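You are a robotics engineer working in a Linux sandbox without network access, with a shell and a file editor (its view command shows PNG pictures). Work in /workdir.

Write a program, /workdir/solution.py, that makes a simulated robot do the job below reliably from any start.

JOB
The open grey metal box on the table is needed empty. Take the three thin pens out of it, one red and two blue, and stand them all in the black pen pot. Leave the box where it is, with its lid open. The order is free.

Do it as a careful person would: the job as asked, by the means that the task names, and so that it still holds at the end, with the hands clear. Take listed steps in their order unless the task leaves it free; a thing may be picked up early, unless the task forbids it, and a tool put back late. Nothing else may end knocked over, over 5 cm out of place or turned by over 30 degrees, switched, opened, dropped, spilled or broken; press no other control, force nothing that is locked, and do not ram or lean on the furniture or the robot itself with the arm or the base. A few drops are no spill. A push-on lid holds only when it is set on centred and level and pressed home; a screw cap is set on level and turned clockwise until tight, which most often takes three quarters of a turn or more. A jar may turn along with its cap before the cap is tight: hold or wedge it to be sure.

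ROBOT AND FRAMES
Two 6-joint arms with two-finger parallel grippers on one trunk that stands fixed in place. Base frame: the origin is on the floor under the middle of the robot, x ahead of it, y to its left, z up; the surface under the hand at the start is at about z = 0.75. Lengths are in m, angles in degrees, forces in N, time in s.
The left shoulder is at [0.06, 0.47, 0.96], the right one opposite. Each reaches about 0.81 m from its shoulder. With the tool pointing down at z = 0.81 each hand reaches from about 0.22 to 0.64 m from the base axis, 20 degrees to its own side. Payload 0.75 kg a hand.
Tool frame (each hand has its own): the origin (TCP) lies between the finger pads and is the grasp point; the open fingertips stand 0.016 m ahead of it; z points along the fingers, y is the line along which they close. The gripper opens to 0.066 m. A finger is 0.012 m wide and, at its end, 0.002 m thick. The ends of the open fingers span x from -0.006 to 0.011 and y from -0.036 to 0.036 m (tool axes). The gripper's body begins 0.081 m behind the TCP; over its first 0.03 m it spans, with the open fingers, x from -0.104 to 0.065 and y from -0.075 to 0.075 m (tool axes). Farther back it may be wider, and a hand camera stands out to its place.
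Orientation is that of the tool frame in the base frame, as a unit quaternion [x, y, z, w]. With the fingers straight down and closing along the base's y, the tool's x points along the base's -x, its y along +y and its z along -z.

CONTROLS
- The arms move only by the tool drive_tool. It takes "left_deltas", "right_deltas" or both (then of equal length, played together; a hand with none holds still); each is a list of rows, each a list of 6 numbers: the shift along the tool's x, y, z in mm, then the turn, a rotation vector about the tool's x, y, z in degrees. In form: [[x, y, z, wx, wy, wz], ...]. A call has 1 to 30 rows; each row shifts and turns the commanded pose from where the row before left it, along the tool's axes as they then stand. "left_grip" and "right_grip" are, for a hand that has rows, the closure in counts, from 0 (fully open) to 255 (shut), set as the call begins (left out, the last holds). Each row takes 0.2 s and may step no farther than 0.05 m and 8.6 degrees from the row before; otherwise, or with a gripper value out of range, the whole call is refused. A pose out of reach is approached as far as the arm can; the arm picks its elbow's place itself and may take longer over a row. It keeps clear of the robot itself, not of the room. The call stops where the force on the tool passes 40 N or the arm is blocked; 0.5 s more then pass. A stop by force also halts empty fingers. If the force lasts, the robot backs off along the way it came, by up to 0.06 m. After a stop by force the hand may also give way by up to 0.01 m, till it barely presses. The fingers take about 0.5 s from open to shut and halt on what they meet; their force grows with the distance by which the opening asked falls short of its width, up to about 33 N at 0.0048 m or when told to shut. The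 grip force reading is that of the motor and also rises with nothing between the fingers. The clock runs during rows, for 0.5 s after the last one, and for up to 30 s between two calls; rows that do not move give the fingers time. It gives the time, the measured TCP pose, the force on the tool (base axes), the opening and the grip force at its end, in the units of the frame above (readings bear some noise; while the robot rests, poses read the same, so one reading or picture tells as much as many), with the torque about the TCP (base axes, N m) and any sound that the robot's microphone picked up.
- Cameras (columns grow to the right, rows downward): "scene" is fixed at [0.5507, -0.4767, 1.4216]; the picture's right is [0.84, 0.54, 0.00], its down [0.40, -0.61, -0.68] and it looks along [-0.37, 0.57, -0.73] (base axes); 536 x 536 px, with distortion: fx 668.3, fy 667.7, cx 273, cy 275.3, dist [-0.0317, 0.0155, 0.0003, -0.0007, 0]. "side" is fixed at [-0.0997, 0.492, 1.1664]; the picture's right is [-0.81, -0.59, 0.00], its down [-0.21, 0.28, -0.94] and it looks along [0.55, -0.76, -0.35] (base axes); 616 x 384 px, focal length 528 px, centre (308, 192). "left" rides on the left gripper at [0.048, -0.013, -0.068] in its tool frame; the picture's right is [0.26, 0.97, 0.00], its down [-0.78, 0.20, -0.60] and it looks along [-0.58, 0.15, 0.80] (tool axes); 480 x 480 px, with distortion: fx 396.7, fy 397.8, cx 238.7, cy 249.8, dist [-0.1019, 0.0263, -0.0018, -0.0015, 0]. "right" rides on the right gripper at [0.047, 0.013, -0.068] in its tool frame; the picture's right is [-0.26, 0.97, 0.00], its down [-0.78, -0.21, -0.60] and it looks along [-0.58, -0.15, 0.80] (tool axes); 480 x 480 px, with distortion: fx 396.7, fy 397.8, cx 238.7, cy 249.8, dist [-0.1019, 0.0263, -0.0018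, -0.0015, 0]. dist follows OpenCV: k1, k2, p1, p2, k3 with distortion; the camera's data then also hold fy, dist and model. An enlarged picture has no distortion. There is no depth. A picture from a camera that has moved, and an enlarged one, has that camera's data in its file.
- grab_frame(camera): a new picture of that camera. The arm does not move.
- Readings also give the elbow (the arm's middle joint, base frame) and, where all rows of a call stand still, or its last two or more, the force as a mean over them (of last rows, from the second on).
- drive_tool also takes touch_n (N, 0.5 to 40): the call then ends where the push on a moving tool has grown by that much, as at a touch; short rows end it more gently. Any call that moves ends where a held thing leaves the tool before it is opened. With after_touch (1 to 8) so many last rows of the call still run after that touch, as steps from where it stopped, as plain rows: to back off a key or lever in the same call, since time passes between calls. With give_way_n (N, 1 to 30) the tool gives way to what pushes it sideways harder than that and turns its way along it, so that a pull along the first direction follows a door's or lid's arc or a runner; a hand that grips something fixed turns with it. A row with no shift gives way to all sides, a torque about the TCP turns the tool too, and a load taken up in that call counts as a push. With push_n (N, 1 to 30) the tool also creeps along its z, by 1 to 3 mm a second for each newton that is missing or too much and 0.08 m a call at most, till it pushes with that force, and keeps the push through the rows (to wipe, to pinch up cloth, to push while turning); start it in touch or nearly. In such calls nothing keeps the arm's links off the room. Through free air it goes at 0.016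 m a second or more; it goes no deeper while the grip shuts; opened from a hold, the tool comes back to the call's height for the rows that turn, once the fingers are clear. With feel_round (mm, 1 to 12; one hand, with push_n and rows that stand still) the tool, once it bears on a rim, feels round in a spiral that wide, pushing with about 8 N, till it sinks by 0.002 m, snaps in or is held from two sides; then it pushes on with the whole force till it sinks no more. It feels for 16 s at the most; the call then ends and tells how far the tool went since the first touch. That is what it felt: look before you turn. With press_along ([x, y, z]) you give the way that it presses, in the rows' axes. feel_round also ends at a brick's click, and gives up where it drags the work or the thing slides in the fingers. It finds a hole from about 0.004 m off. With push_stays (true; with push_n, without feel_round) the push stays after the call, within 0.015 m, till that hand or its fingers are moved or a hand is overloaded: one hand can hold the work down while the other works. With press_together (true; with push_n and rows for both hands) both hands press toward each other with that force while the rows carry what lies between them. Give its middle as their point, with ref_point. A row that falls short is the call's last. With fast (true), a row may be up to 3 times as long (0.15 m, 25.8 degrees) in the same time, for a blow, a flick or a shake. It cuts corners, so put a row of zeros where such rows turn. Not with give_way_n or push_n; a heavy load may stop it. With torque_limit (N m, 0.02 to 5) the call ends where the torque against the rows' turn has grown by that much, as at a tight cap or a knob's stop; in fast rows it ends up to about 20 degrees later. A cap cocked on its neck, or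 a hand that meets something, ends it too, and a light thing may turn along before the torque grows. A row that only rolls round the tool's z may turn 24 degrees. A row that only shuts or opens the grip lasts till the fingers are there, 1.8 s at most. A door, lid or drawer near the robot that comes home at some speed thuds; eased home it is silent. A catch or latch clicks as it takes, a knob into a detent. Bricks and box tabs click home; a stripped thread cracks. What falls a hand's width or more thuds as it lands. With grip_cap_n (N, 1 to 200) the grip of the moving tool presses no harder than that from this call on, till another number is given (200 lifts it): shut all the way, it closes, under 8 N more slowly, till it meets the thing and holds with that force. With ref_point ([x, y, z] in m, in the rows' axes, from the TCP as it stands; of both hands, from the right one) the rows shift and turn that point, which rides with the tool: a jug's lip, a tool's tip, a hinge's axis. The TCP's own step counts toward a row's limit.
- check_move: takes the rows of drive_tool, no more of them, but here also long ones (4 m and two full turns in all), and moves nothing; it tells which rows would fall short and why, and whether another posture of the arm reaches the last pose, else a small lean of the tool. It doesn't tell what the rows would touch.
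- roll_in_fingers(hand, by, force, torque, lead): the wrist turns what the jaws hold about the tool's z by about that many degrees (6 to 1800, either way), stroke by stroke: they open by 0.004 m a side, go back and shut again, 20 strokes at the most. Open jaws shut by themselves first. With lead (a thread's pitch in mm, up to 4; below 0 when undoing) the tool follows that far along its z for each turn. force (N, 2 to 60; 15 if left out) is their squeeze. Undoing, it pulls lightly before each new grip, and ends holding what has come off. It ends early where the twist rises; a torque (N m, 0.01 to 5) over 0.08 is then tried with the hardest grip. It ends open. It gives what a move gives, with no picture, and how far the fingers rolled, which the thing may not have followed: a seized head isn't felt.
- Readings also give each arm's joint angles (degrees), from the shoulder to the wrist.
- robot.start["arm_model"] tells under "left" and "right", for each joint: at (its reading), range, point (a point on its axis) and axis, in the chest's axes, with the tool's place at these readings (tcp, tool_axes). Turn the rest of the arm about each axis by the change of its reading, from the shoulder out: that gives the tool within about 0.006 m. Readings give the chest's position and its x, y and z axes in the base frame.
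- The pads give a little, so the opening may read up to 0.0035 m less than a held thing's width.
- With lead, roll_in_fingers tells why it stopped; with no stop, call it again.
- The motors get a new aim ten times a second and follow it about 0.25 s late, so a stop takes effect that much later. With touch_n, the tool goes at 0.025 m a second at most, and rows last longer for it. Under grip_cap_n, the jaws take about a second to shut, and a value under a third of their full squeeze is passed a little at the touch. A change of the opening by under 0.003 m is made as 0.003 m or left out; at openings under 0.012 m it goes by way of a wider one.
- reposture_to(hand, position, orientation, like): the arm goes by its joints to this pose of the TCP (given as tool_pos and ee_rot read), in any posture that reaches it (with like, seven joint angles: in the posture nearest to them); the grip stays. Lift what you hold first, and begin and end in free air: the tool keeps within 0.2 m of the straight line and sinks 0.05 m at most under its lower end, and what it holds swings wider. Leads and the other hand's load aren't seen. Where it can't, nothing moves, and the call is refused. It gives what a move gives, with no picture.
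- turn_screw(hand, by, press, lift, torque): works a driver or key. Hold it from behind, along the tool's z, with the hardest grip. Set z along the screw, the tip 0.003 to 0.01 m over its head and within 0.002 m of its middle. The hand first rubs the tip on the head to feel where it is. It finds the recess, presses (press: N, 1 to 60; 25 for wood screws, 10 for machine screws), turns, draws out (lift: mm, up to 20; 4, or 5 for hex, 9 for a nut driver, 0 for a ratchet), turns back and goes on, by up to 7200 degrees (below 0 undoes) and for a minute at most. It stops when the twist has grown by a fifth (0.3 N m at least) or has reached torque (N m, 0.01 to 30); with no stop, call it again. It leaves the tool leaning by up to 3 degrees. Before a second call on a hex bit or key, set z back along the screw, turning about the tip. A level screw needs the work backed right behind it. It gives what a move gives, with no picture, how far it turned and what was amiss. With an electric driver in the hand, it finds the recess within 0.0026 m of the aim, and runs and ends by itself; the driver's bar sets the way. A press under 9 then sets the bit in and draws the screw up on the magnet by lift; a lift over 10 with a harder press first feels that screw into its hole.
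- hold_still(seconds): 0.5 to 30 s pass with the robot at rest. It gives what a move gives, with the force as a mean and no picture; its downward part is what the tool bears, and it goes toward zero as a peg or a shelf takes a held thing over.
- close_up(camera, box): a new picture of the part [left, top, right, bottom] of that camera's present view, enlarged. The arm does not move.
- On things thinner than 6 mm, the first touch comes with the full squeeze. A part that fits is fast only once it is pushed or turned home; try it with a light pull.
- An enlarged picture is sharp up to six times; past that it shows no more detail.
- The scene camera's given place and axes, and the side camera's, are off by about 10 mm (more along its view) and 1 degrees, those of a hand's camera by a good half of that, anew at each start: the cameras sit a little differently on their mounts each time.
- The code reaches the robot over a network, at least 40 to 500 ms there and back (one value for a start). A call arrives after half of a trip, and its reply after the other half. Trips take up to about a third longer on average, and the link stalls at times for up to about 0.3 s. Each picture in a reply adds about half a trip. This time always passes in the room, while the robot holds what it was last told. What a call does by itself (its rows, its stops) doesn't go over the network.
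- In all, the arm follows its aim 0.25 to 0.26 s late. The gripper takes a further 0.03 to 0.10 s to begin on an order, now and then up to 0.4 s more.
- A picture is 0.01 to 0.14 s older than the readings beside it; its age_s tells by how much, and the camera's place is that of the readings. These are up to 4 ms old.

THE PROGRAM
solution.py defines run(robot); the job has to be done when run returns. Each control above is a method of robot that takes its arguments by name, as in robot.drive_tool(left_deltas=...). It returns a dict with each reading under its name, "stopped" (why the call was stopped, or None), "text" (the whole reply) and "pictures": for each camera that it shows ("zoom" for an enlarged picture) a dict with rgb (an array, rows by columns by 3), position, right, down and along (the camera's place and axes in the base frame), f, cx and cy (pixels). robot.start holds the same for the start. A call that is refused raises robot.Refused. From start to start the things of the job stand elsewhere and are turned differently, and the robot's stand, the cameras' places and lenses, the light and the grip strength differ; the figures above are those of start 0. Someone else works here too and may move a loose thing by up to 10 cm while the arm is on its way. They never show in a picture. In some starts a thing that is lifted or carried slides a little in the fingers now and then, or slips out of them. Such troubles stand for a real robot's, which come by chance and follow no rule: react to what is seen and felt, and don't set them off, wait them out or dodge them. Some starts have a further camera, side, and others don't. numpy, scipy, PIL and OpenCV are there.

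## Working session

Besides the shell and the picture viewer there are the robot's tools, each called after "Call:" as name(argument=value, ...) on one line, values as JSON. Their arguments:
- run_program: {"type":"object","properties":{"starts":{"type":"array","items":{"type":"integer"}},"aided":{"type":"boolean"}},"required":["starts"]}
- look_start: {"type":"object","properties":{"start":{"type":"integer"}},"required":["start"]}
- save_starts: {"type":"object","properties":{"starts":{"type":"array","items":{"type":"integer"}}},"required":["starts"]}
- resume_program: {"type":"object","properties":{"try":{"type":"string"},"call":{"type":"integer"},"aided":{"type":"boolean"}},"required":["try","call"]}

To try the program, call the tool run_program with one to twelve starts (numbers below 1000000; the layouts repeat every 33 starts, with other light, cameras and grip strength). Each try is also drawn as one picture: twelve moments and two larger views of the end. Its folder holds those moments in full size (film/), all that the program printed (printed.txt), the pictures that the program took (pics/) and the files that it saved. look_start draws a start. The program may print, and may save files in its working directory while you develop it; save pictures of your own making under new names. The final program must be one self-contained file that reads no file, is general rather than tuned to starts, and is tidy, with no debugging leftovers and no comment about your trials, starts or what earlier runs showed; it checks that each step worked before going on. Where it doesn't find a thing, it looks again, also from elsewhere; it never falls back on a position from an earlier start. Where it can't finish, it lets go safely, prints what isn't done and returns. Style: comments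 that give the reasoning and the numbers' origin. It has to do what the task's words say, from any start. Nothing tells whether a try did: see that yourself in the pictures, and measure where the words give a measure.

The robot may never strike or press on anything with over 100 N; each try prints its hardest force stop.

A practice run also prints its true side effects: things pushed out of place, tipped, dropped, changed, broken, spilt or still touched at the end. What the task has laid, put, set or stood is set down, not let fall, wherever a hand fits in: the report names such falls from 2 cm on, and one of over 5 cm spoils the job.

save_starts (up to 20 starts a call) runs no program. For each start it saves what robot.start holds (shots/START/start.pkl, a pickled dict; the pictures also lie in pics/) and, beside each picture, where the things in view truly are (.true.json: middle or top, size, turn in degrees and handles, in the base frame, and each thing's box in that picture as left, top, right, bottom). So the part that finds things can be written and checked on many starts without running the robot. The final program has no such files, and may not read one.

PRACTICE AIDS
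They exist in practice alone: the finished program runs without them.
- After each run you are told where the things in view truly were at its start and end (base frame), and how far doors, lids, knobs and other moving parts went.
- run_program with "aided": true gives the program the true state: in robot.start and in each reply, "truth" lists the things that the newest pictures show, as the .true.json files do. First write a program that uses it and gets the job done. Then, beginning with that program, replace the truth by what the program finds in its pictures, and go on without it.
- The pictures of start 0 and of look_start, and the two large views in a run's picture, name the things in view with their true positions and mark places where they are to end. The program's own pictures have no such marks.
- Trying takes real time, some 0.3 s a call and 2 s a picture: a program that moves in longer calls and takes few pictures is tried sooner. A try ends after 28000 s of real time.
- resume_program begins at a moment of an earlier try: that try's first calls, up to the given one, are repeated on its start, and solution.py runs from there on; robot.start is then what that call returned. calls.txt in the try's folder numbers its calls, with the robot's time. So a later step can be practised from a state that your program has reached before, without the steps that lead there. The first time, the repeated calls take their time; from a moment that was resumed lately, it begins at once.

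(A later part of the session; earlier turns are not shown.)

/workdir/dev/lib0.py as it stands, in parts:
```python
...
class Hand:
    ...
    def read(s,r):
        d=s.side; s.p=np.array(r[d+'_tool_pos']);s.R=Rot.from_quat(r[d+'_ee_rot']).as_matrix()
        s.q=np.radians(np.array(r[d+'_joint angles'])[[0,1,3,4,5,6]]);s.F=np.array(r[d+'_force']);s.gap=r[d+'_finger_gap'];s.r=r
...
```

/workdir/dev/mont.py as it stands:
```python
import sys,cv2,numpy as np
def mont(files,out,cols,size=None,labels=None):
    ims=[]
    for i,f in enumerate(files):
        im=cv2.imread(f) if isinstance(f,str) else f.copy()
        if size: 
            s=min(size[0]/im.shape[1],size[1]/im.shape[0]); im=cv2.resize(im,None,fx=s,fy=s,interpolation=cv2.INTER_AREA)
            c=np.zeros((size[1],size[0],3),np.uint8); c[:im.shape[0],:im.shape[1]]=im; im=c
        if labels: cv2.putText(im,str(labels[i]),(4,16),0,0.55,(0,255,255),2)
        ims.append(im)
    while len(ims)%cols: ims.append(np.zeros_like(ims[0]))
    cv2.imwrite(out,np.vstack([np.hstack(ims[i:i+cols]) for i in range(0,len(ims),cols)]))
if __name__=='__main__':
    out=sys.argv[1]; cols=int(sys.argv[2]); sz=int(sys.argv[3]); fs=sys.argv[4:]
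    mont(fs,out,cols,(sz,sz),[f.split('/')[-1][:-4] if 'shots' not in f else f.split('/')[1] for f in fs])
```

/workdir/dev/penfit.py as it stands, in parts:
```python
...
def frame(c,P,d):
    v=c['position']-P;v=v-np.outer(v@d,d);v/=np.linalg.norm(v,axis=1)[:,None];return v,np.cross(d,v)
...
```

View /workdir/pics/m.png

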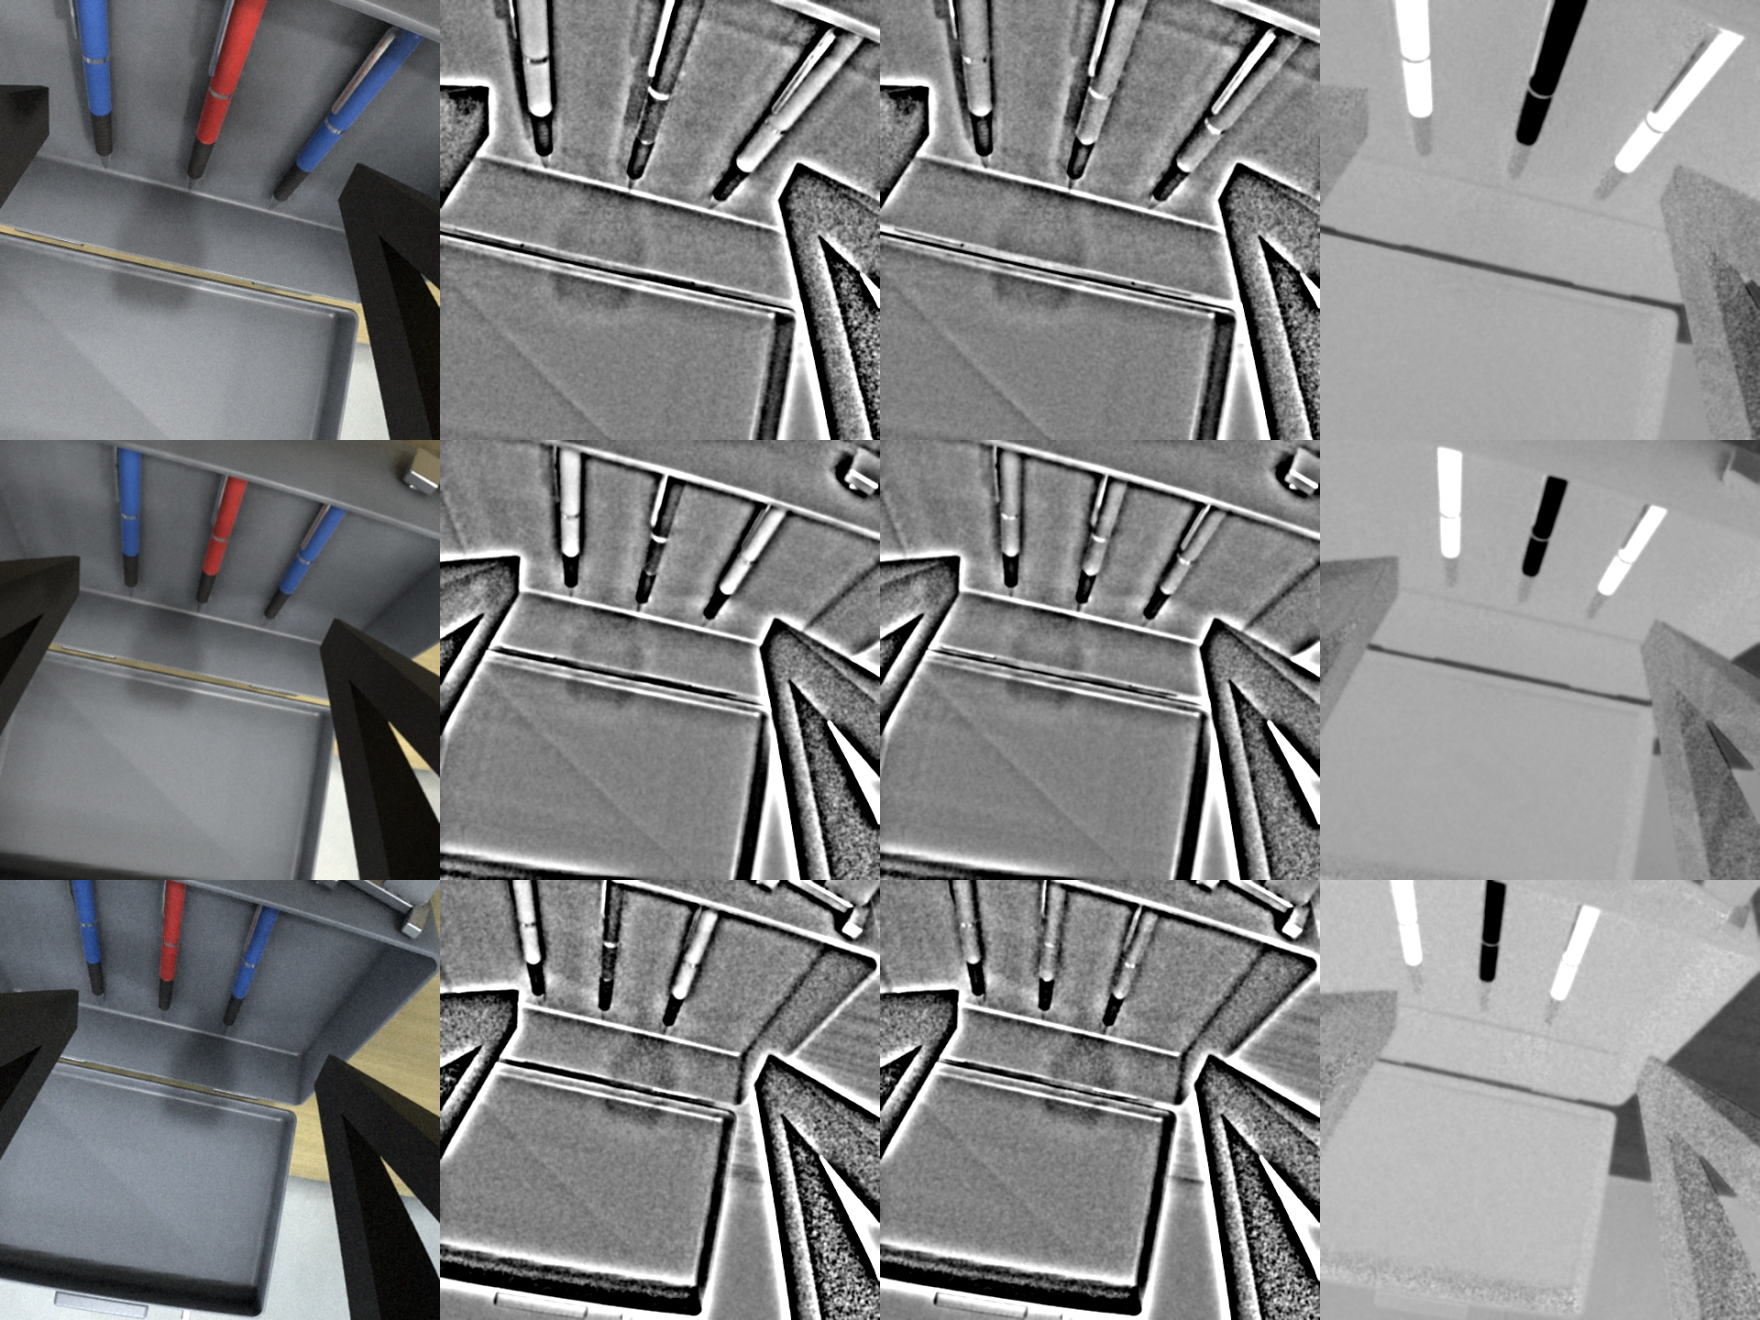

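```bash
mkdir -p /workdir/dev/src && cd /workdir && cat > dev/src/a_head.py <<'E'
"""Move the three pens from the open box into the pen pot.

Lengths are in metres and angles in radians. A pose is six numbers: x, y, z, roll,
pitch, yaw. Sizes of things were measured in calibrated pictures of them; where they
stand is always found anew.
"""
import itertools
from collections import namedtuple

import cv2
import numpy as np
from scipy.ndimage import map_coordinates
from scipy.spatial.transform import Rotation

DEG = np.pi / 180
X, Y, Z = np.eye(3)
TABLE = 0.75

# The box: its origin is on the table under its middle, its x points at the hinge.
BOX_HALF = np.array([0.085, 0.125])
BOX_RIM, BOX_FLOOR, BOX_WALL = 0.053, 0.004, 0.003
HINGE = np.array([0.086, 0.0, BOX_RIM])
LID_UP = np.array([np.sin(15 * DEG), 0.0, np.cos(15 * DEG)])  # it stands open by 105 deg
LID_BACK = np.cross(Y, LID_UP)
LID_LENGTH, LID_DEPTH = 0.171, 0.025

# The pot: its origin is on the table under its middle.
POT_RADIUS, POT_FOOT_RADIUS, POT_RIM, POT_FLOOR = 0.040, 0.038, 0.098, 0.004

# A pen: its origin is its middle, its x points at the tip. Marks are places along x.
PEN_RADIUS, PEN_HALF = 0.005, 0.071
BARREL_START, RING, BARREL_END, GRIP_END = -0.063, -0.0137, 0.018, 0.053
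PENS = {'red': 1, 'blue': 2}


def unit(v):
    return v / np.linalg.norm(v, axis=-1, keepdims=True)


def turn(axis, angle):
    """Rotation matrices about an axis, for one angle or an array of them."""
    angle = np.asarray(angle, float)[..., None, None]
    cross = np.cross(np.eye(3), axis)
    return np.eye(3) + np.sin(angle) * cross + (1 - np.cos(angle)) * (cross @ cross)


def axes_of(pose):
    return turn(Z, pose[..., 5]) @ turn(Y, pose[..., 4]) @ turn(X, pose[..., 3])


def to_world(pose, points):
    return pose[:3] + points @ axes_of(pose).T


def to_local(pose, points):
    return (points - pose[:3]) @ axes_of(pose)


def slab_distance(points, low, high):
    """Signed distance from an axis-parallel block."""
    excess = np.maximum(low - points, points - high)
    return np.linalg.norm(np.maximum(excess, 0), axis=-1) + np.minimum(excess.max(-1), 0)


def box_distance(points):
    """Signed distance from the box's walls and lid, for points in the box's frame."""
    across = slab_distance(points[..., :2], -BOX_HALF, BOX_HALF) + BOX_WALL / 2
    walls = slab_distance(np.stack([across, points[..., 2]], -1),
                          [-BOX_WALL / 2, -1], [BOX_WALL / 2, BOX_RIM])
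    lid = slab_distance((points - HINGE) @ np.c_[LID_BACK, Y, LID_UP],
                        [0, -BOX_HALF[1], 0], [LID_DEPTH, BOX_HALF[1], LID_LENGTH])
    return np.minimum(walls, lid)
E
cat > dev/src/b_vision.py <<'E'


# ---------------------------------------------------------------------------- seeing

class Belief:
    """Joint Gaussian estimate of the poses of things and of the errors of cameras."""

    def __init__(self):
        self.slots, self.mean, self.cov = {}, np.zeros(0), np.zeros((0, 0))

    def __contains__(self, name):
        return name in self.slots

    def __getitem__(self, name):
        return self.mean[self.slots[name]]

    def start(self, name, mean, sigma):
        """Set a pose anew, independent of all others."""
        if name not in self:
            self.slots[name] = len(self.mean) + np.arange(6)
            self.mean, self.cov = np.pad(self.mean, (0, 6)), np.pad(self.cov, (0, 6))
        self.fade(name, 0.0, sigma)
        self.mean[self.slots[name]] = mean

    def fade(self, name, keep, sigma):
        """Keep only a share of what is known of an error whose whole spread is sigma."""
        slot = self.slots[name]
        self.mean[slot] *= keep
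        self.cov[slot] *= keep
        self.cov[:, slot] *= keep
        self.cov[slot, slot] += (1 - keep ** 2) * np.square(sigma)

    def pair(self, camera, thing):
        index = np.r_[self.slots[camera], self.slots[thing]]
        return index, self.mean[index], self.cov[np.ix_(index, index)]

    def absorb(self, camera, thing, match):
        """Take over a fit of one camera and one thing; all else follows by correlation."""
        index, mean, cov = self.pair(camera, thing)
        gain = np.linalg.solve(cov, self.cov[index]).T
        self.mean = self.mean + gain @ (match.mean - mean)
        self.cov = self.cov + gain @ (match.cov - cov) @ gain.T


# Each kind of edge: the channel it shows in, whether it is a line rather than a step down,
# and the response that counts as a clear one (a few times that of grain and wood).
EDGES = {
    'dark step': ('dark', False, 0.05),
    'dark line': ('dark', True, 0.03),
    'light line': ('light', True, 0.012),
    'grey step': ('grey', False, 0.04),
    'red step': ('red', False, 0.04),
    'blue step': ('blue', False, 0.04),
    'red gap': ('not red', True, 0.03),
    'blue gap': ('not blue', True, 0.03),
}


class View:
    """An undistorted picture. Its camera's error turns about the pivot."""

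    def __init__(self, picture, camera, eye, axes, pivot):
        self.camera, self.eye, self.axes, self.pivot = camera, eye, axes, pivot
        self.lens = np.array([[picture['f'], 0, picture['cx']],
                              [0, picture.get('fy', picture['f']), picture['cy']], [0, 0, 1]])
        rgb = np.asarray(picture['rgb'], np.float32)
        self.rgb = cv2.undistort(rgb, self.lens, np.array(picture.get('dist', np.zeros(5)), float))
        self.open = np.pad(np.ones(np.array(rgb.shape[:2]) - 8, np.uint8), 4)
        red, green, blue = self.rgb.transpose(2, 0, 1)
        # Ratios do not change with light and shade; the added counts quieten dark grain.
        self.channels = {
            'dark': -np.log(self.rgb.mean(2) + 10),
            'light': np.log(blue + 10),  # the wood is dark in blue, the box's rim is not
            'grey': np.log((blue + 10) / (red + 10)),
            'red': (red - green) / (red + green + 20),
            'blue': (blue - red) / (blue + red + 20),
        }
        for colour in PENS:
            self.channels['not ' + colour] = -self.channels[colour]

    def true_pose(self, error):
        rotation = axes_of(error)
        return self.pivot + error[..., :3] + rotation @ (self.eye - self.pivot), rotation @ self.axes

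    def pixels(self, state, points):
        """Project a thing's points. A state is the camera's error, then the thing's pose."""
        eye, axes = self.true_pose(state[..., :6])
        lens = axes @ self.lens.T
        seen = points @ (axes_of(state[..., 6:]).swapaxes(-1, -2) @ lens) \
            + (state[..., 6:9] - eye)[..., None, :] @ lens
        return seen[..., :2] / np.maximum(seen[..., 2:], 1e-3)

    def lookup(self, image, pixels, order=0):
        return map_coordinates(image, [pixels[..., 1], pixels[..., 0]], order=order)

    def cover(self, pixels):
        """Leave out the part of the picture within (and 5 px round) these pixels."""
        hull = cv2.convexHull(np.clip(pixels, -3000, 3000).astype(np.int32))
        cv2.fillConvexPoly(self.open, hull, 0)
        cv2.polylines(self.open, [hull], True, 0, 11)

    def slopes(self, kind, blur):
        """Derivatives of an edge's channel, scaled so that 1 is a clear edge."""
        channel, is_line, clear = EDGES[kind]
        dy, dx = np.gradient(cv2.GaussianBlur(self.channels[channel], (0, 0), blur))
        if not is_line:
            return np.array([dx, dy]) * np.float32(blur / clear)
        (dxy, dxx), dyy = np.gradient(dx), np.gradient(dy, axis=0)
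        return np.array([dxx, dxy, dyy]) * np.float32(blur ** 2 / clear)


def response(slopes, nx, ny):
    """How strongly an edge with this normal shows, less what shows across it."""
    if len(slopes) == 2:
        dx, dy = slopes
        return -(nx * dx + ny * dy) - abs(nx * dy - ny * dx)
    dxx, dxy, dyy = slopes
    bend = nx * nx * dxx + 2 * nx * ny * dxy + ny * ny * dyy
    return -bend - abs(dxx + dyy - bend)


def support(strength):
    return np.tanh(np.maximum(strength, 0))


Match = namedtuple('Match', 'score share mean cov')


class Outline:
    """Sample points on a thing's edges, in its own frame, as they show from an eye."""

    def __init__(self, eye):
        self.eye, self.points, self.along, self.kinds = eye, np.zeros((0, 3)), np.zeros((0, 3)), []

    def add(self, kind, points, along, outward):
        # Directions are stored so that the outside lies to their right in the picture.
        side = np.sign((np.cross(points - self.eye, along) * outward).sum(-1, keepdims=True) + 1e-12)
        self.points = np.r_[self.points, points]
        self.along = np.r_[self.along, side * along]
        self.kinds += [kind] * len(points)

    def line(self, kind, start, end, count, outward):
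        self.add(kind, np.linspace(start, end, count), unit(end - start), outward)


def fit(view, outline, mean, cov, samples=3000, hidden=None):
    """Lay an outline on a picture, starting from a Gaussian guess of the state.

    Random states are scored on widened edges, and the best are then drawn onto the edges
    by least squares. The share tells how much of what should show was found.
    """
    points, along, kinds = outline.points, outline.along, np.array(outline.kinds)
    if hidden is not None:
        keep = ~hidden(to_world(mean[6:], points), view.true_pose(mean[:6])[0])
        points, along, kinds = points[keep], along[keep], kinds[keep]
    if len(points) < 8:
        return Match(0.0, 0.0, mean, cov)
    # Work at the scale of a millimetre, the size of the finest details used.
    blur = float(np.clip(view.lens[0, 0] * 0.001 / np.linalg.norm(outline.eye - points.mean(0)), 1, 3))
    groups = [(kinds == kind, view.slopes(kind, blur)) for kind in sorted(set(kinds))]
    root = np.linalg.cholesky(cov)

    def place(draw):
        state = mean + draw @ root.T
        at = view.pixels(state, points)
        step = view.pixels(state, points + 1e-4 * along) - at
        return at, unit(np.stack([-step[..., 1], step[..., 0]], -1) + 1e-12)

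    def gain(found, at, draw):
        # Neighbouring points are far from independent, so each counts for little.
        return 0.5 * ((found - 0.3) * view.lookup(view.open, at)).sum(-1) - 0.5 * (draw ** 2).sum(-1)

    def coarse(draws, width):
        at, normal = place(draws)
        heading = np.round(np.arctan2(normal[..., 1], normal[..., 0]) * 8 / np.pi) % 16
        found = np.zeros(heading.shape)
        for (chosen, _), stack in zip(groups, stacks):
            wide = np.array([cv2.dilate(layer, np.ones((width, width))) for layer in stack])
            found[:, chosen] = map_coordinates(
                wide, [heading[:, chosen], at[:, chosen, 1] / 2, at[:, chosen, 0] / 2], order=0)
        return draws[np.argsort(-gain(found, at, draws))]

    def measure(draw, reach):
        at, normal = place(draw)
        offsets = np.linspace(-reach, reach, 25)
        probes = at[:, None] + offsets[:, None] * normal[:, None]
        strength = np.zeros(probes.shape[:2])
        for chosen, slopes in groups:
            sampled = [view.lookup(layer, probes[chosen], 1) for layer in slopes]
            strength[chosen] = response(sampled, normal[chosen, :1], normal[chosen, 1:])
        strength *= view.lookup(view.open, probes)
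        peaks = (strength > np.roll(strength, 1, 1)) & (strength >= np.roll(strength, -1, 1))
        peaks[:, [0, -1]] = False
        merit = peaks * support(strength / 2) * np.exp(-(offsets / reach) ** 2)
        best = merit.argmax(1)
        return at, normal, offsets[best], support(strength[np.arange(len(at)), best]) * merit.any(1)

    def refine(draw):
        for reach in np.array([5, 4, 3, 2, 1.5]) * blur:
            at, normal, offset, found = measure(draw, reach)
            moved = view.pixels(mean + (draw + 1e-3 * np.eye(12)) @ root.T, points) - at
            jacobian = (moved * normal).sum(-1).T / 1e-3
            step = np.zeros(12)
            for _ in range(4):
                weight = found ** 2 / (blur ** 2 + 3 * (offset - jacobian @ step) ** 2)
                information = jacobian.T @ (weight[:, None] * jacobian) + np.eye(12)
                step = np.linalg.solve(information, jacobian.T @ (weight * offset) - draw)
            draw = draw + step
        at, _, _, found = measure(draw, 1.2 * blur)
        share = found.sum() / max(view.lookup(view.open, at).sum(), 1)
        return Match(gain(found, at, draw), share, mean + root @ draw,
                     root @ np.linalg.solve(information, root.T))

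    stacks = [[cv2.dilate(support(response(slopes, np.float32(np.cos(a)), np.float32(np.sin(a)))) * view.open,
                          np.ones((2, 2)))[::2, ::2] for a in np.arange(16) * np.pi / 8]
              for _, slopes in groups]
    random = np.random.default_rng(0)
    draws = coarse(random.normal(size=(samples, 12)), 2 * round(1.7 * blur) + 1)
    # Second round: scatter the best by as much as moves the outline by a few millimetres.
    moved = (place(draws[0] + 1e-3 * np.eye(12))[0] - place(draws[0])[0]).reshape(12, -1) / 1e-3
    scatter = np.linalg.inv(moved @ moved.T / len(points) / (2 * blur) ** 2 + 4 * np.eye(12))
    draws = np.repeat(draws[:50], 40, 0) + random.normal(size=(2000, 12)) @ np.linalg.cholesky(scatter).T
    draws = coarse(draws, 2 * round(0.8 * blur) + 1)
    return max(map(refine, [np.zeros(12), *draws[:20:3]]), key=lambda match: match.score)


def finger_edges(gap, side):
    """A finger's two tip corners and the directions in which its edges run back (tool axes)."""
    return (np.array([0.0096, side * (gap / 2 + 0.0002), 0.0170]), np.array([0.187, side * 0.478, -1]),
            np.array([-0.0005, side * (gap / 2 - 0.0001), 0.0161]), np.array([-0.369, side * 0.104, -1]))


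def finger_outline(eye, gap):
    outline = Outline(eye)
    for side in (1, -1):
        front, front_edge, back, back_edge = finger_edges(gap, side)
        outline.line('dark step', front + 0.002 * front_edge, front + 0.03 * front_edge, 14, X + side * Y)
        outline.line('dark step', back + 0.002 * back_edge, back + 0.04 * back_edge, 14, -X - side * Y)
        outline.line('dark step', 0.85 * front + 0.15 * back, 0.15 * front + 0.85 * back, 10, Z)
    return outline


def box_outline(eye):
    outline = Outline(eye)
    for out, run in ((X, Y), (-X, Y), (Y, X), (-Y, X)):
        far, half = abs(out[:2]) @ BOX_HALF, run * (run[:2] @ BOX_HALF - 0.014)  # corners are round
        count = round(np.linalg.norm(half) / 0.005)
        outside = eye @ out > far
        edges = [('light line', far - 0.0012, BOX_RIM), ('grey step', far, 0.0 if outside else BOX_RIM)]
        if not outside:
            edges.append(('light line', far - 0.004, BOX_FLOOR + 0.001))  # the glint along the floor
        for kind, offset, height in edges:
            middle = out * offset + Z * height
            outline.line(kind, middle - half, middle + half, count, out - Z * outside)
    for out in (Y, -Y):
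        foot = HINGE + out * BOX_HALF[1]
        ends = 0.014 * LID_UP, (LID_LENGTH - 0.014) * LID_UP
        outline.line('light line', *(foot - 0.0012 * out + end for end in ends), 10, out)
        foot = foot + LID_BACK * LID_DEPTH * (eye @ out > BOX_HALF[1])
        outline.line('grey step', *(foot + end for end in ends), 10, out)
    return outline


def pot_outline(eye):
    outline = Outline(eye)
    out = turn(Z, np.arange(48) * 2 * np.pi / 48) @ X
    along = np.cross(Z, out)
    outline.add('dark line', out * (POT_RADIUS - 0.0012) + Z * (POT_RIM - 0.003), along, out)
    # The solid foot is about 6 mm tall: its outline runs below on the near side, above on the far.
    height = 0.006 * (out @ eye < POT_FOOT_RADIUS)
    outline.add('dark step', out * POT_FOOT_RADIUS + Z * height[:, None], along, out)
    return outline


def pen_outline(eye, colour):
    outline = Outline(eye)
    facing = unit(eye * [0, 1, 1])
    across = np.cross(X, facing)
    for out in (across, -across):
        edge = out * PEN_RADIUS * 0.97
        outline.line(colour + ' step', edge + X * (BARREL_START + 0.008), edge + X * (BARREL_END - 0.003), 16, out)
        outline.line('dark step', edge + X * (BARREL_END + 0.005), edge + X * (GRIP_END - 0.005), 7, out)
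    # Only the marks across the pen tell how far along it lies, so they get many points.
    angle = np.linspace(-0.5, 0.5, 7)[:, None]
    arc = PEN_RADIUS * (facing * np.cos(angle) + across * np.sin(angle))
    for kind, place in ((colour + ' step', BARREL_END), (colour + ' gap', RING), ('dark step', GRIP_END)):
        outline.add(kind, arc + X * place, np.cross(X, unit(arc)), X)
    return outline
E
cat > dev/vt.py <<'E'
import sys,pickle,json,glob,time
sys.path.insert(0,'dev')
exec(open('dev/src/a_head.py').read()+open('dev/src/b_vision.py').read())
from mont import mont
np.set_printoptions(precision=1,suppress=True,linewidth=200)
MOUNT=np.r_[.006,.004,.007,[.5*DEG]*3];FIXED=np.r_[[.009]*3,[1*DEG]*3];HAND=np.r_[[.007]*3,[3.5*DEG]*3]
def camaxes(p): return Rotation.from_matrix(np.c_[p['right'],p['down'],p['along']]).as_matrix()
def local_eye(view,mean): return to_local(mean[6:],view.true_pose(mean[:6])[0])
def calib(pic,p,R,gap):
    eye=R.T@(np.array(pic['position'])-p);v=View(pic,'m',eye,R.T@camaxes(pic),eye)
    m=fit(v,finger_outline(eye,gap),np.zeros(12),np.diag(np.r_[MOUNT,[1e-5]*6]**2),8000)
    return v.true_pose(m.mean[:6]),m,v
def handview(pic,side,p,R,gap,mt):
    v=View(pic,side,p+R@mt[0],R@mt[1],p)
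    for sg in(1,-1):
        a,da,b,db=finger_edges(gap,sg);P=np.array([a,b,a+.07*da,b+.075*db,a+.07*da*[1,.2,1]])
        v.cover(v.pixels(np.zeros(12),p+P@R.T))
    return v
def fixedview(pic,name): e=np.array(pic['position']);return View(pic,name,e,camaxes(pic),e)
def draw(v,o,state,im=None,hidden=None):
    if im is None:
        im=np.clip(v.rgb[...,::-1]*1.5,0,255).astype(np.uint8).copy();im[v.open==0]//=2
    P=o.points
    if hidden: P=P[~hidden(to_world(state[6:],P),v.true_pose(state[:6])[0])]
    for u in v.pixels(state,P):
        if np.abs(u).max()<2000:cv2.circle(im,tuple(int(x) for x in np.round(u*8)),8,(0,255,0),-1,cv2.LINE_AA,3)
    return im
def hider(box):
    def hidden(P,eye):
        t=np.arange(.008,.25,.003)[:,None];Q=P[:,None]+unit(eye-P)[:,None]*t
        return ((box_distance(to_local(box,Q))<.0005)&(t.T<np.linalg.norm(eye-P,axis=1)[:,None])).any(1)
    return hidden
def start(s):
    d=pickle.load(open(f'shots/{s}/start.pkl','rb'));T=[]
    for f in glob.glob(f'shots/{s}/pics/*.true.json'): T+=json.load(open(f))['things']
    b=[t for t in T if t['name']=='cash box'][0]['centre'];p=[t for t in T if t['name']=='pen pot' and 'centre' in t][0]['centre']
    return d,np.array([b[0]-.002,b[1],TABLE,0,0,0]),np.array([p[0],p[1],TABLE,0,0,0])
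def tool(d,h): return np.array(d[h+'_tool_pos']),Rotation.from_quat(d[h+'_ee_rot']).as_matrix()
E
cat > dev/t2.py <<'E'
exec(open('dev/vt.py').read())
_,V=pickle.load(open('dev/mounts.pkl','rb'))
out={};t=time.time();E=[]
for s in range(40):
    d,b,p=start(s)
    for k,h in enumerate(('left','right')):
        mt,m,v=calib(d['pictures'][h],*tool(d,h),0.066);out[s,h]=mt
        e=(m.mean[:3]-V[2*s+k][:3])*1e3;E.append(np.r_[e,m.score,m.share,np.sqrt(np.diag(m.cov))[:3]*1e3])
E=np.array(E);print(E.mean(0),E.std(0),E.min(0),E.max(0),sep='\n');print(np.sort(E[:,4])[:8]*100,time.time()-t)
pickle.dump(out,open('dev/mt.pkl','wb'))
E
python dev/t2.py
```

```text
[ 0.5  0.2 -0.3 21.2  1.   0.5  0.7  0.6]
[0.8 2.1 1.2 2.7 0.1 0.  0.1 0.1]
[-1.5 -5.2 -7.1 11.   0.7  0.4  0.6  0.5]
[ 2.9  3.3  2.5 24.4  1.   0.7  1.   1.4]
[73.7 74.8 83.  84.8 84.8 87.  91.9 92.8] 16.474359035491943
```

```bash
cd /workdir && cat > dev/t2.py <<'E'
exec(open('dev/vt.py').read())
_,V=pickle.load(open('dev/mounts.pkl','rb'))
R=[]
for s in range(40):
    d,b,p=start(s)
    for k,h in enumerate(('left','right')):
        mt,m,v=calib(d['pictures'][h],*tool(d,h),0.066)
        R.append((m.share,s,h,draw(v,finger_outline(v.eye,.066),m.mean),m.mean[:6]*np.r_[[1e3]*3,[57.3]*3],V[2*s+k]*np.r_[[1e3]*3,[57.3]*3]))
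R.sort(key=lambda r:r[0])
for r in R[:6]:print(round(r[0],2),r[1:3],r[4],r[5])
for h in('left','right'):print(np.mean([r[4] for r in R if r[2]==h],0),np.std([r[4] for r in R if r[2]==h],0),np.mean([r[5] for r in R if r[2]==h],0),np.std([r[5] for r in R if r[2]==h],0))
mont([r[3] for r in R[:6]],'pics/m.png',3,(480,480),[r[1:3] for r in R[:6]])
E
python dev/t2.py
```

```text
0.74 (8, 'right') [-5.3  7.6 -1.6  0.1  0.1 -0.1] [-4.8  4.3 -1.2  0.1  0.   0. ]
0.75 (4, 'left') [-9.6  2.5  2.9  0.2  0.  -0.5] [-10.6   7.7  10.   -0.3   0.1   0.3]
0.83 (9, 'right') [-3.8 -5.3  9.8 -0.1  0.1  0.5] [-4.4 -7.7 11.1  0.2  0.   0.2]
0.85 (29, 'right') [ 7.2  1.   2.6 -0.  -0.   0.1] [ 5.8 -0.8  2.4  0.2 -0.3  0.4]
0.85 (16, 'right') [-0.5  0.7  5.8  0.2  0.2 -0. ] [-1.3 -0.9  4.8  0.5  0.7  0.3]
0.87 (31, 'left') [ 3.   1.5 -8.5 -0.1 -0.1 -0.2] [ 2.3  3.1 -6.9 -0.  -0.4 -0.4]
[-0.3  0.3 -0.8 -0.1  0.  -0.1] [5.1 3.1 5.5 0.2 0.1 0.3] [-0.8  2.  -0.3 -0.3  0.  -0.3] [4.2 2.7 4.8 0.3 0.3 0.4]
[0.7 0.4 0.7 0.  0.  0.1] [3.9 3.  5.7 0.2 0.1 0.2] [ 0.2 -1.8  0.8  0.  -0.   0.2] [3.4 2.6 4.9 0.4 0.3 0.3]
```

View /workdir/pics/m.png

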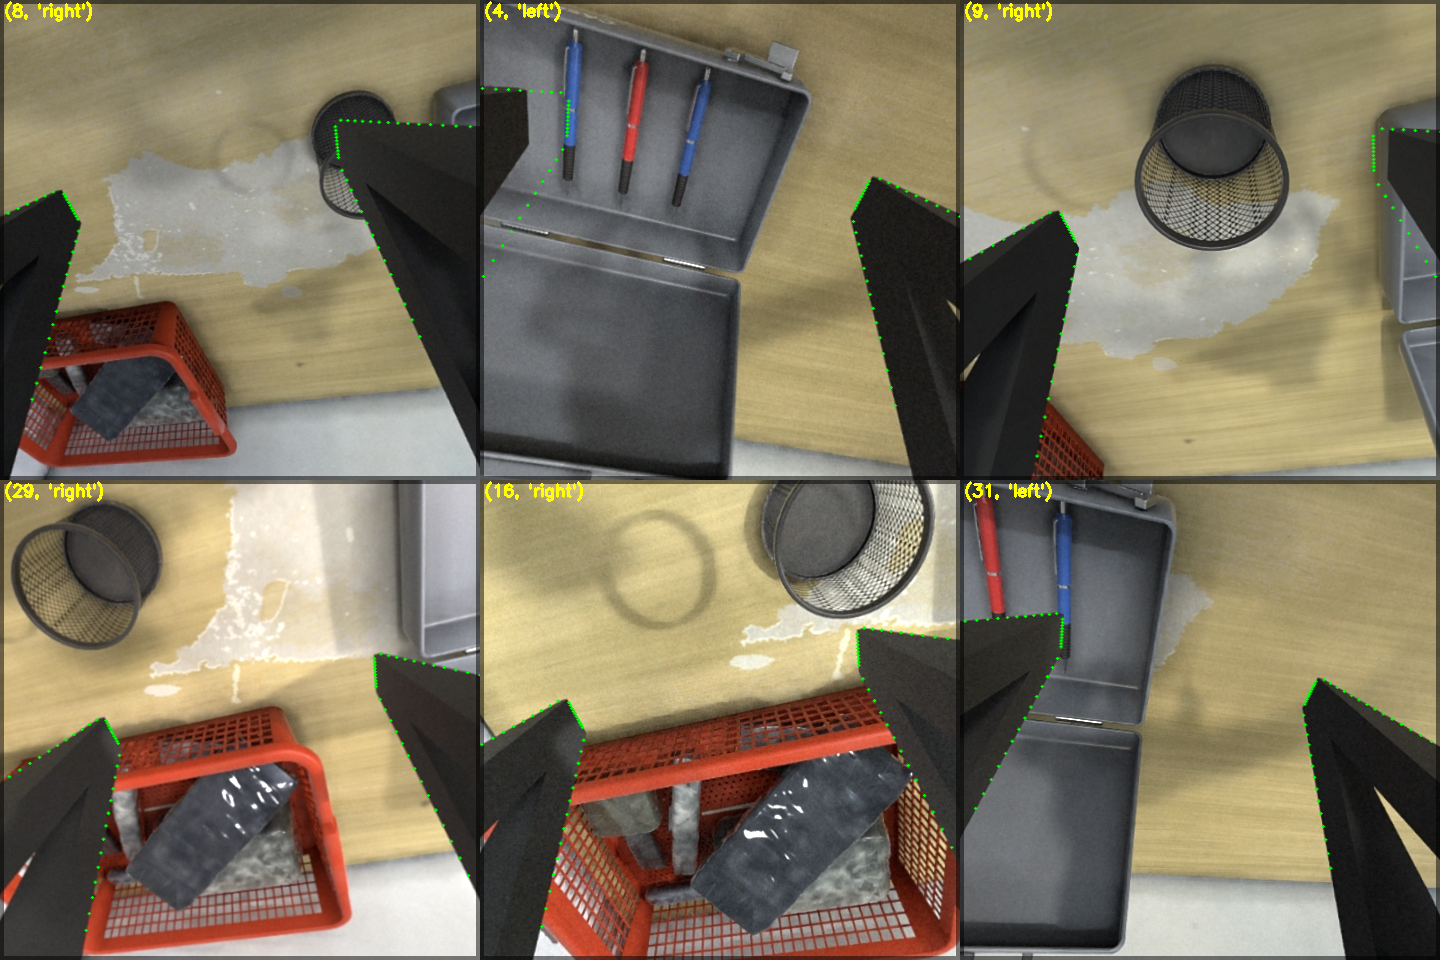

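```bash
cd /workdir && python - <<'E'
s=open('dev/src/b_vision.py').read()
a=s.index("    random = np.random.default_rng(0)");b=s.index("def finger_edges")
s=s[:a]+'''    # Search only those directions of the state that shift the outline visibly.
    moved = (place(1e-3 * np.eye(12))[0] - place(np.zeros(12))[0]).reshape(12, -1) / 1e-3
    directions, spread, _ = np.linalg.svd(moved / np.sqrt(len(points)), full_matrices=False)
    random, draws = np.random.default_rng(0), np.zeros((1, 12))
    for count, scatter, width in ((samples, np.inf, 2.0), (2000, 4, 1.2), (1000, 2, 0.6)):
        size = np.minimum(1.4, scatter * blur / (spread + 1e-9)) * (spread > blur)
        draws = np.resize(draws[:40], (count, 12)) + (random.normal(size=(count, 12)) * size) @ directions.T
        draws = coarse(draws, 2 * round(width * blur) + 1)
    return max(map(refine, [np.zeros(12), *draws[:20:4]]), key=lambda match: match.score)


'''+s[b:]
open('dev/src/b_vision.py','w').write(s)
E
cat > dev/t2.py <<'E'
exec(open('dev/vt.py').read())
R=[];out={}
for s in range(40):
    d,b,p=start(s)
    for k,h in enumerate(('left','right')):
        mt,m,v=calib(d['pictures'][h],*tool(d,h),0.066);out[s,h]=mt
        R.append((m.share,s,h,m.mean[:6]*np.r_[[1e3]*3,[57.3]*3]))
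R.sort(key=lambda r:r[0])
for r in R[:6]:print(round(r[0],2),r[1:])
pickle.dump(out,open('dev/mt.pkl','wb'))
E
python dev/t2.py
cat > dev/t3.py <<'E'
exec(open('dev/vt.py').read())
MT=pickle.load(open('dev/mt.pkl','rb'));what=sys.argv[1];R=[];rng=np.random.default_rng(1);t=time.time()
for s in range(40):
    d,b,p=start(s)
    for c in sys.argv[2:]:
        if c in('left','right'): v=handview(d['pictures'][c],c,*tool(d,c),.066,MT[s,c]);sig=HAND
        else: v=fixedview(d['pictures'][c],c);sig=FIXED
        true=p if what=='pot' else b
        so=np.r_[.04,.04,1e-3,1e-3,1e-3,1e-3 if what=='pot' else 8*DEG]
        mean=np.r_[np.zeros(6),true+so*rng.normal(size=6)*[1,1,0,0,0,1]];cov=np.diag(np.r_[sig,so]**2)
        o=(pot_outline if what=='pot' else box_outline)(local_eye(v,mean));hd=hider(b if what=='pot' else mean[6:])
        vis=v.lookup(v.open,v.pixels(np.r_[np.zeros(6),true],o.points)).mean()
        if vis<0.3: continue
        m=fit(v,o,mean,cov,6000,hd)
        o=(pot_outline if what=='pot' else box_outline)(local_eye(v,m.mean));hd=hider(b if what=='pot' else m.mean[6:])
        m=fit(v,o,mean,cov,6000,hd)
        R.append((m.score,m.share,vis,s,c,(m.mean[6:]-true)[[0,1,5]]*[1e3,1e3,57.3],m.mean[:6]*np.r_[[1e3]*3,[57.3]*3],draw(v,o,m.mean,hidden=hd)))
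R.sort(key=lambda r:r[0]);print(len(R),time.time()-t)
print(np.array([r[0] for r in R]));print(np.array([r[1]*100 for r in R]).astype(int));print(np.array([np.hypot(*r[5][:2]) for r in R]).astype(int))
for r in R[:8]:print('%.1f %.2f %.2f'%r[:3],*r[3:7])
print(np.mean([r[6] for r in R[5:]],0),np.std([r[6] for r in R[5:]],0))
mont([r[7] for r in R[:8]],'pics/m.png',4,(450,450),[r[3:5] for r in R[:8]])
E
python dev/t3.py pot scene right
```

```text
0.74 (8, 'right', array([-5.3,  7.5, -1.6,  0.1,  0.1, -0.2]))
0.75 (4, 'left', array([-9.6,  2.5,  2.9,  0.2,  0. , -0.5]))
0.85 (29, 'right', array([ 7.2,  1. ,  2.6, -0.1,  0. ,  0.1]))
0.85 (16, 'right', array([-0.5,  0.7,  5.8,  0.2,  0.2, -0. ]))
0.87 (31, 'left', array([ 3. ,  1.5, -8.5, -0.1, -0.1, -0.2]))
0.92 (25, 'right', array([-3.6, -2.9, -6.2,  0.1,  0.1, -0.1]))
78 37.03203082084656
[ 2.   7.7  8.4 10.8 11.4 12.8 13.1 13.2 13.2 13.5 13.6 13.8 13.9 14.1 14.3 14.5 14.6 14.6 14.7 14.7 14.8 15.  15.  15.3 15.5 15.5 15.6 15.8 15.9 16.3 16.3 16.4 16.4 16.8 16.8 16.9 16.9 17.  17.
 17.  17.3 17.4 17.4 17.5 17.6 17.7 17.8 18.  18.  18.  18.1 18.1 18.4 18.6 18.8 18.8 18.9 19.3 19.5 19.5 19.5 19.5 19.6 19.9 19.9 20.  20.2 20.2 20.7 20.7 21.5 21.6 21.7 21.8 22.3 23.1 24.  26.8]
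[36 54 70 77 78 63 57 74 66 63 61 81 64 64 74 63 61 71 65 64 63 73 62 74 66 68 80 64 68 67 81 68 65 69 68 69 69 70 67 66 78 71 67 85 69 72 68 70 72 71 69 72 68 70 73 70 69 80 72 75 73 82 73 72 73 77
 73 73 74 76 74 78 76 76 76 78 81 87]
[24 48 20 15  6  9  9 12 16 33 14  3 17 16  7 16  8 10  4 17  9  9 11 13 14 39 10  5  7 11  6 12 20 25 14  9 14 18  8 14 17  7  4  3 16 10 14 11 16 11 17 10 30  3  9  5 17  5 16 12 16 68  6  8  9  4
  7 11 21 18 15  7  6  7  3 22  9 12]
2.0 0.36 1.00 13 scene [-23.8   7.5  -0. ] [-1.2 -0.1 -2.1 -0.4  1.  -0.2]
7.7 0.54 1.00 32 scene [-1.7 48.1 -0. ] [-1.7 -2.8 14.4  1.4  0.  -0.3]
8.4 0.70 0.53 8 right [-17.7  10.9  -0.1] [ 0.4  0.5 -4.  -2.  -1.9  0.1]
10.8 0.77 0.52 14 right [-9.4 11.8  0.1] [-1.8  0.7 -4.3  1.9  5.  -0.4]
11.4 0.79 0.69 33 right [-6.1  1.8  0. ] [-0.4  2.4 -1.5 -3.5  0.3  0. ]
12.8 0.63 0.93 39 right [ 8.1 -5.7 -0. ] [ 0.1  0.9 -4.9 -2.4 -4.4  0.7]
13.1 0.58 1.00 18 right [-9.  -3.5  0. ] [-0.1 -0.1  1.3  1.4  1.3 -0.1]
13.2 0.75 1.00 31 scene [-1.4 12.9  0.1] [-1.   2.   1.   0.9 -0.4 -0.2]
[ 0.1 -0.2 -2.6  0.2  0.5  0. ] [1.5 1.5 7.  1.6 1.6 0.3]
```

View /workdir/pics/m.png

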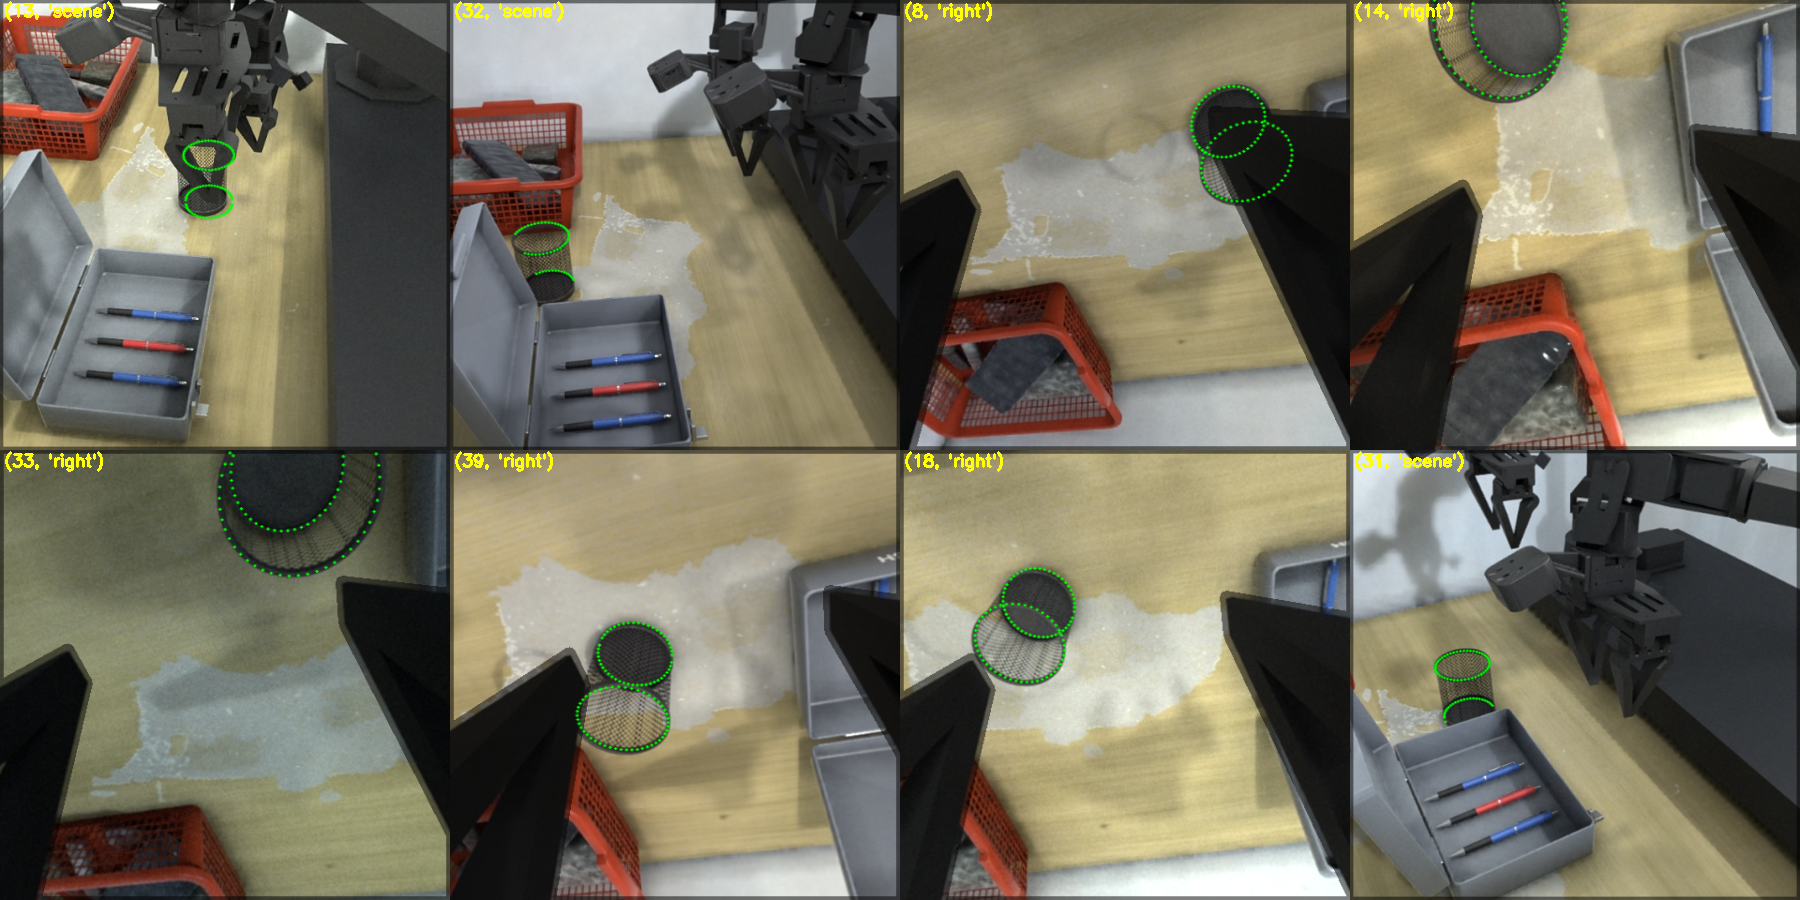

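```bash
cd /workdir && python dev/t3.py box scene left
```

```text
77 60.03386449813843
[ 8.7  9.   9.7  9.7 11.7 12.1 12.2 12.6 13.6 13.8 14.7 15.1 15.5 15.6 15.7 16.1 16.1 16.2 16.5 16.6 16.7 16.7 16.9 16.9 17.4 17.5 18.3 18.7 18.9 19.2 19.8 20.2 21.5 21.7 21.7 22.1 22.1 22.3 22.3
 22.5 22.6 22.8 22.8 22.9 23.1 23.1 23.2 23.5 24.  24.3 24.5 24.6 24.6 24.6 26.  26.7 26.7 27.  27.6 28.2 28.5 28.8 30.5 30.5 30.5 30.9 31.2 33.5 34.5 36.3 36.7 37.9 38.3 38.9 40.7 42.7 48.2]
[76 87 75 91 75 77 95 78 60 50 81 50 57 53 52 78 74 71 77 85 54 68 53 78 77 72 63 86 67 75 57 60 58 68 65 74 79 78 86 69 66 67 66 68 73 76 76 80 72 62 91 62 67 62 71 70 74 60 83 74 64 85 75 67 71 63
 72 77 61 63 73 74 66 71 72 72 74]
[41 14 11 18  3 13 21 24 35 10  7  4 14  9 14 11 15 10  5 16 27  9 17  6 16 11 34 13  7 15 27  8 21 19  7 14 16  4  1  6 15  4  3  6  5  5  9  3 19 11  9  1  7 13 11  4  4  7  4 18 10  9 19 16  7 16
  2  7 16  9  5  4  6 18  5 15 12]
8.7 0.76 0.44 2 left [ 25.4 -32.8   3.5] [ 1.8 -0.4  0.5 -6.3 -2.2  1.2]
9.0 0.87 0.45 7 left [-11.2   9.2  -1.2] [ 1.4  0.   0.4  1.2  4.  -2.6]
9.7 0.75 0.46 30 left [-5.4 -9.8  0.3] [ 1.  -1.2  0.3 -5.2 -0.7 -2.6]
9.7 0.92 0.43 21 left [17.5  7.  -1.1] [ 0.  -0.5 -2.6  5.1  0.7 -1.5]
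11.7 0.76 0.31 5 left [2.6 1.8 0.7] [ 0.2  0.9  0.9 -0.1 -0.3 -0.2]
12.1 0.78 0.62 16 left [-13.1  -3.2  -0.7] [ 1.1 -1.2 -1.4  3.8  3.2  0.3]
12.2 0.96 0.36 19 left [17.6 12.1 -1.7] [-0.  -0.1 -1.6  1.4 -2.2 -1.4]
12.6 0.78 0.62 27 left [-19.3  15.9  -1.2] [ 2.  -0.5  0.6  4.1  2.3  0.5]
[-0.1 -0.2  1.3  0.2 -0.2 -0. ] [1.4 1.5 6.4 1.5 1.8 0.7]
```

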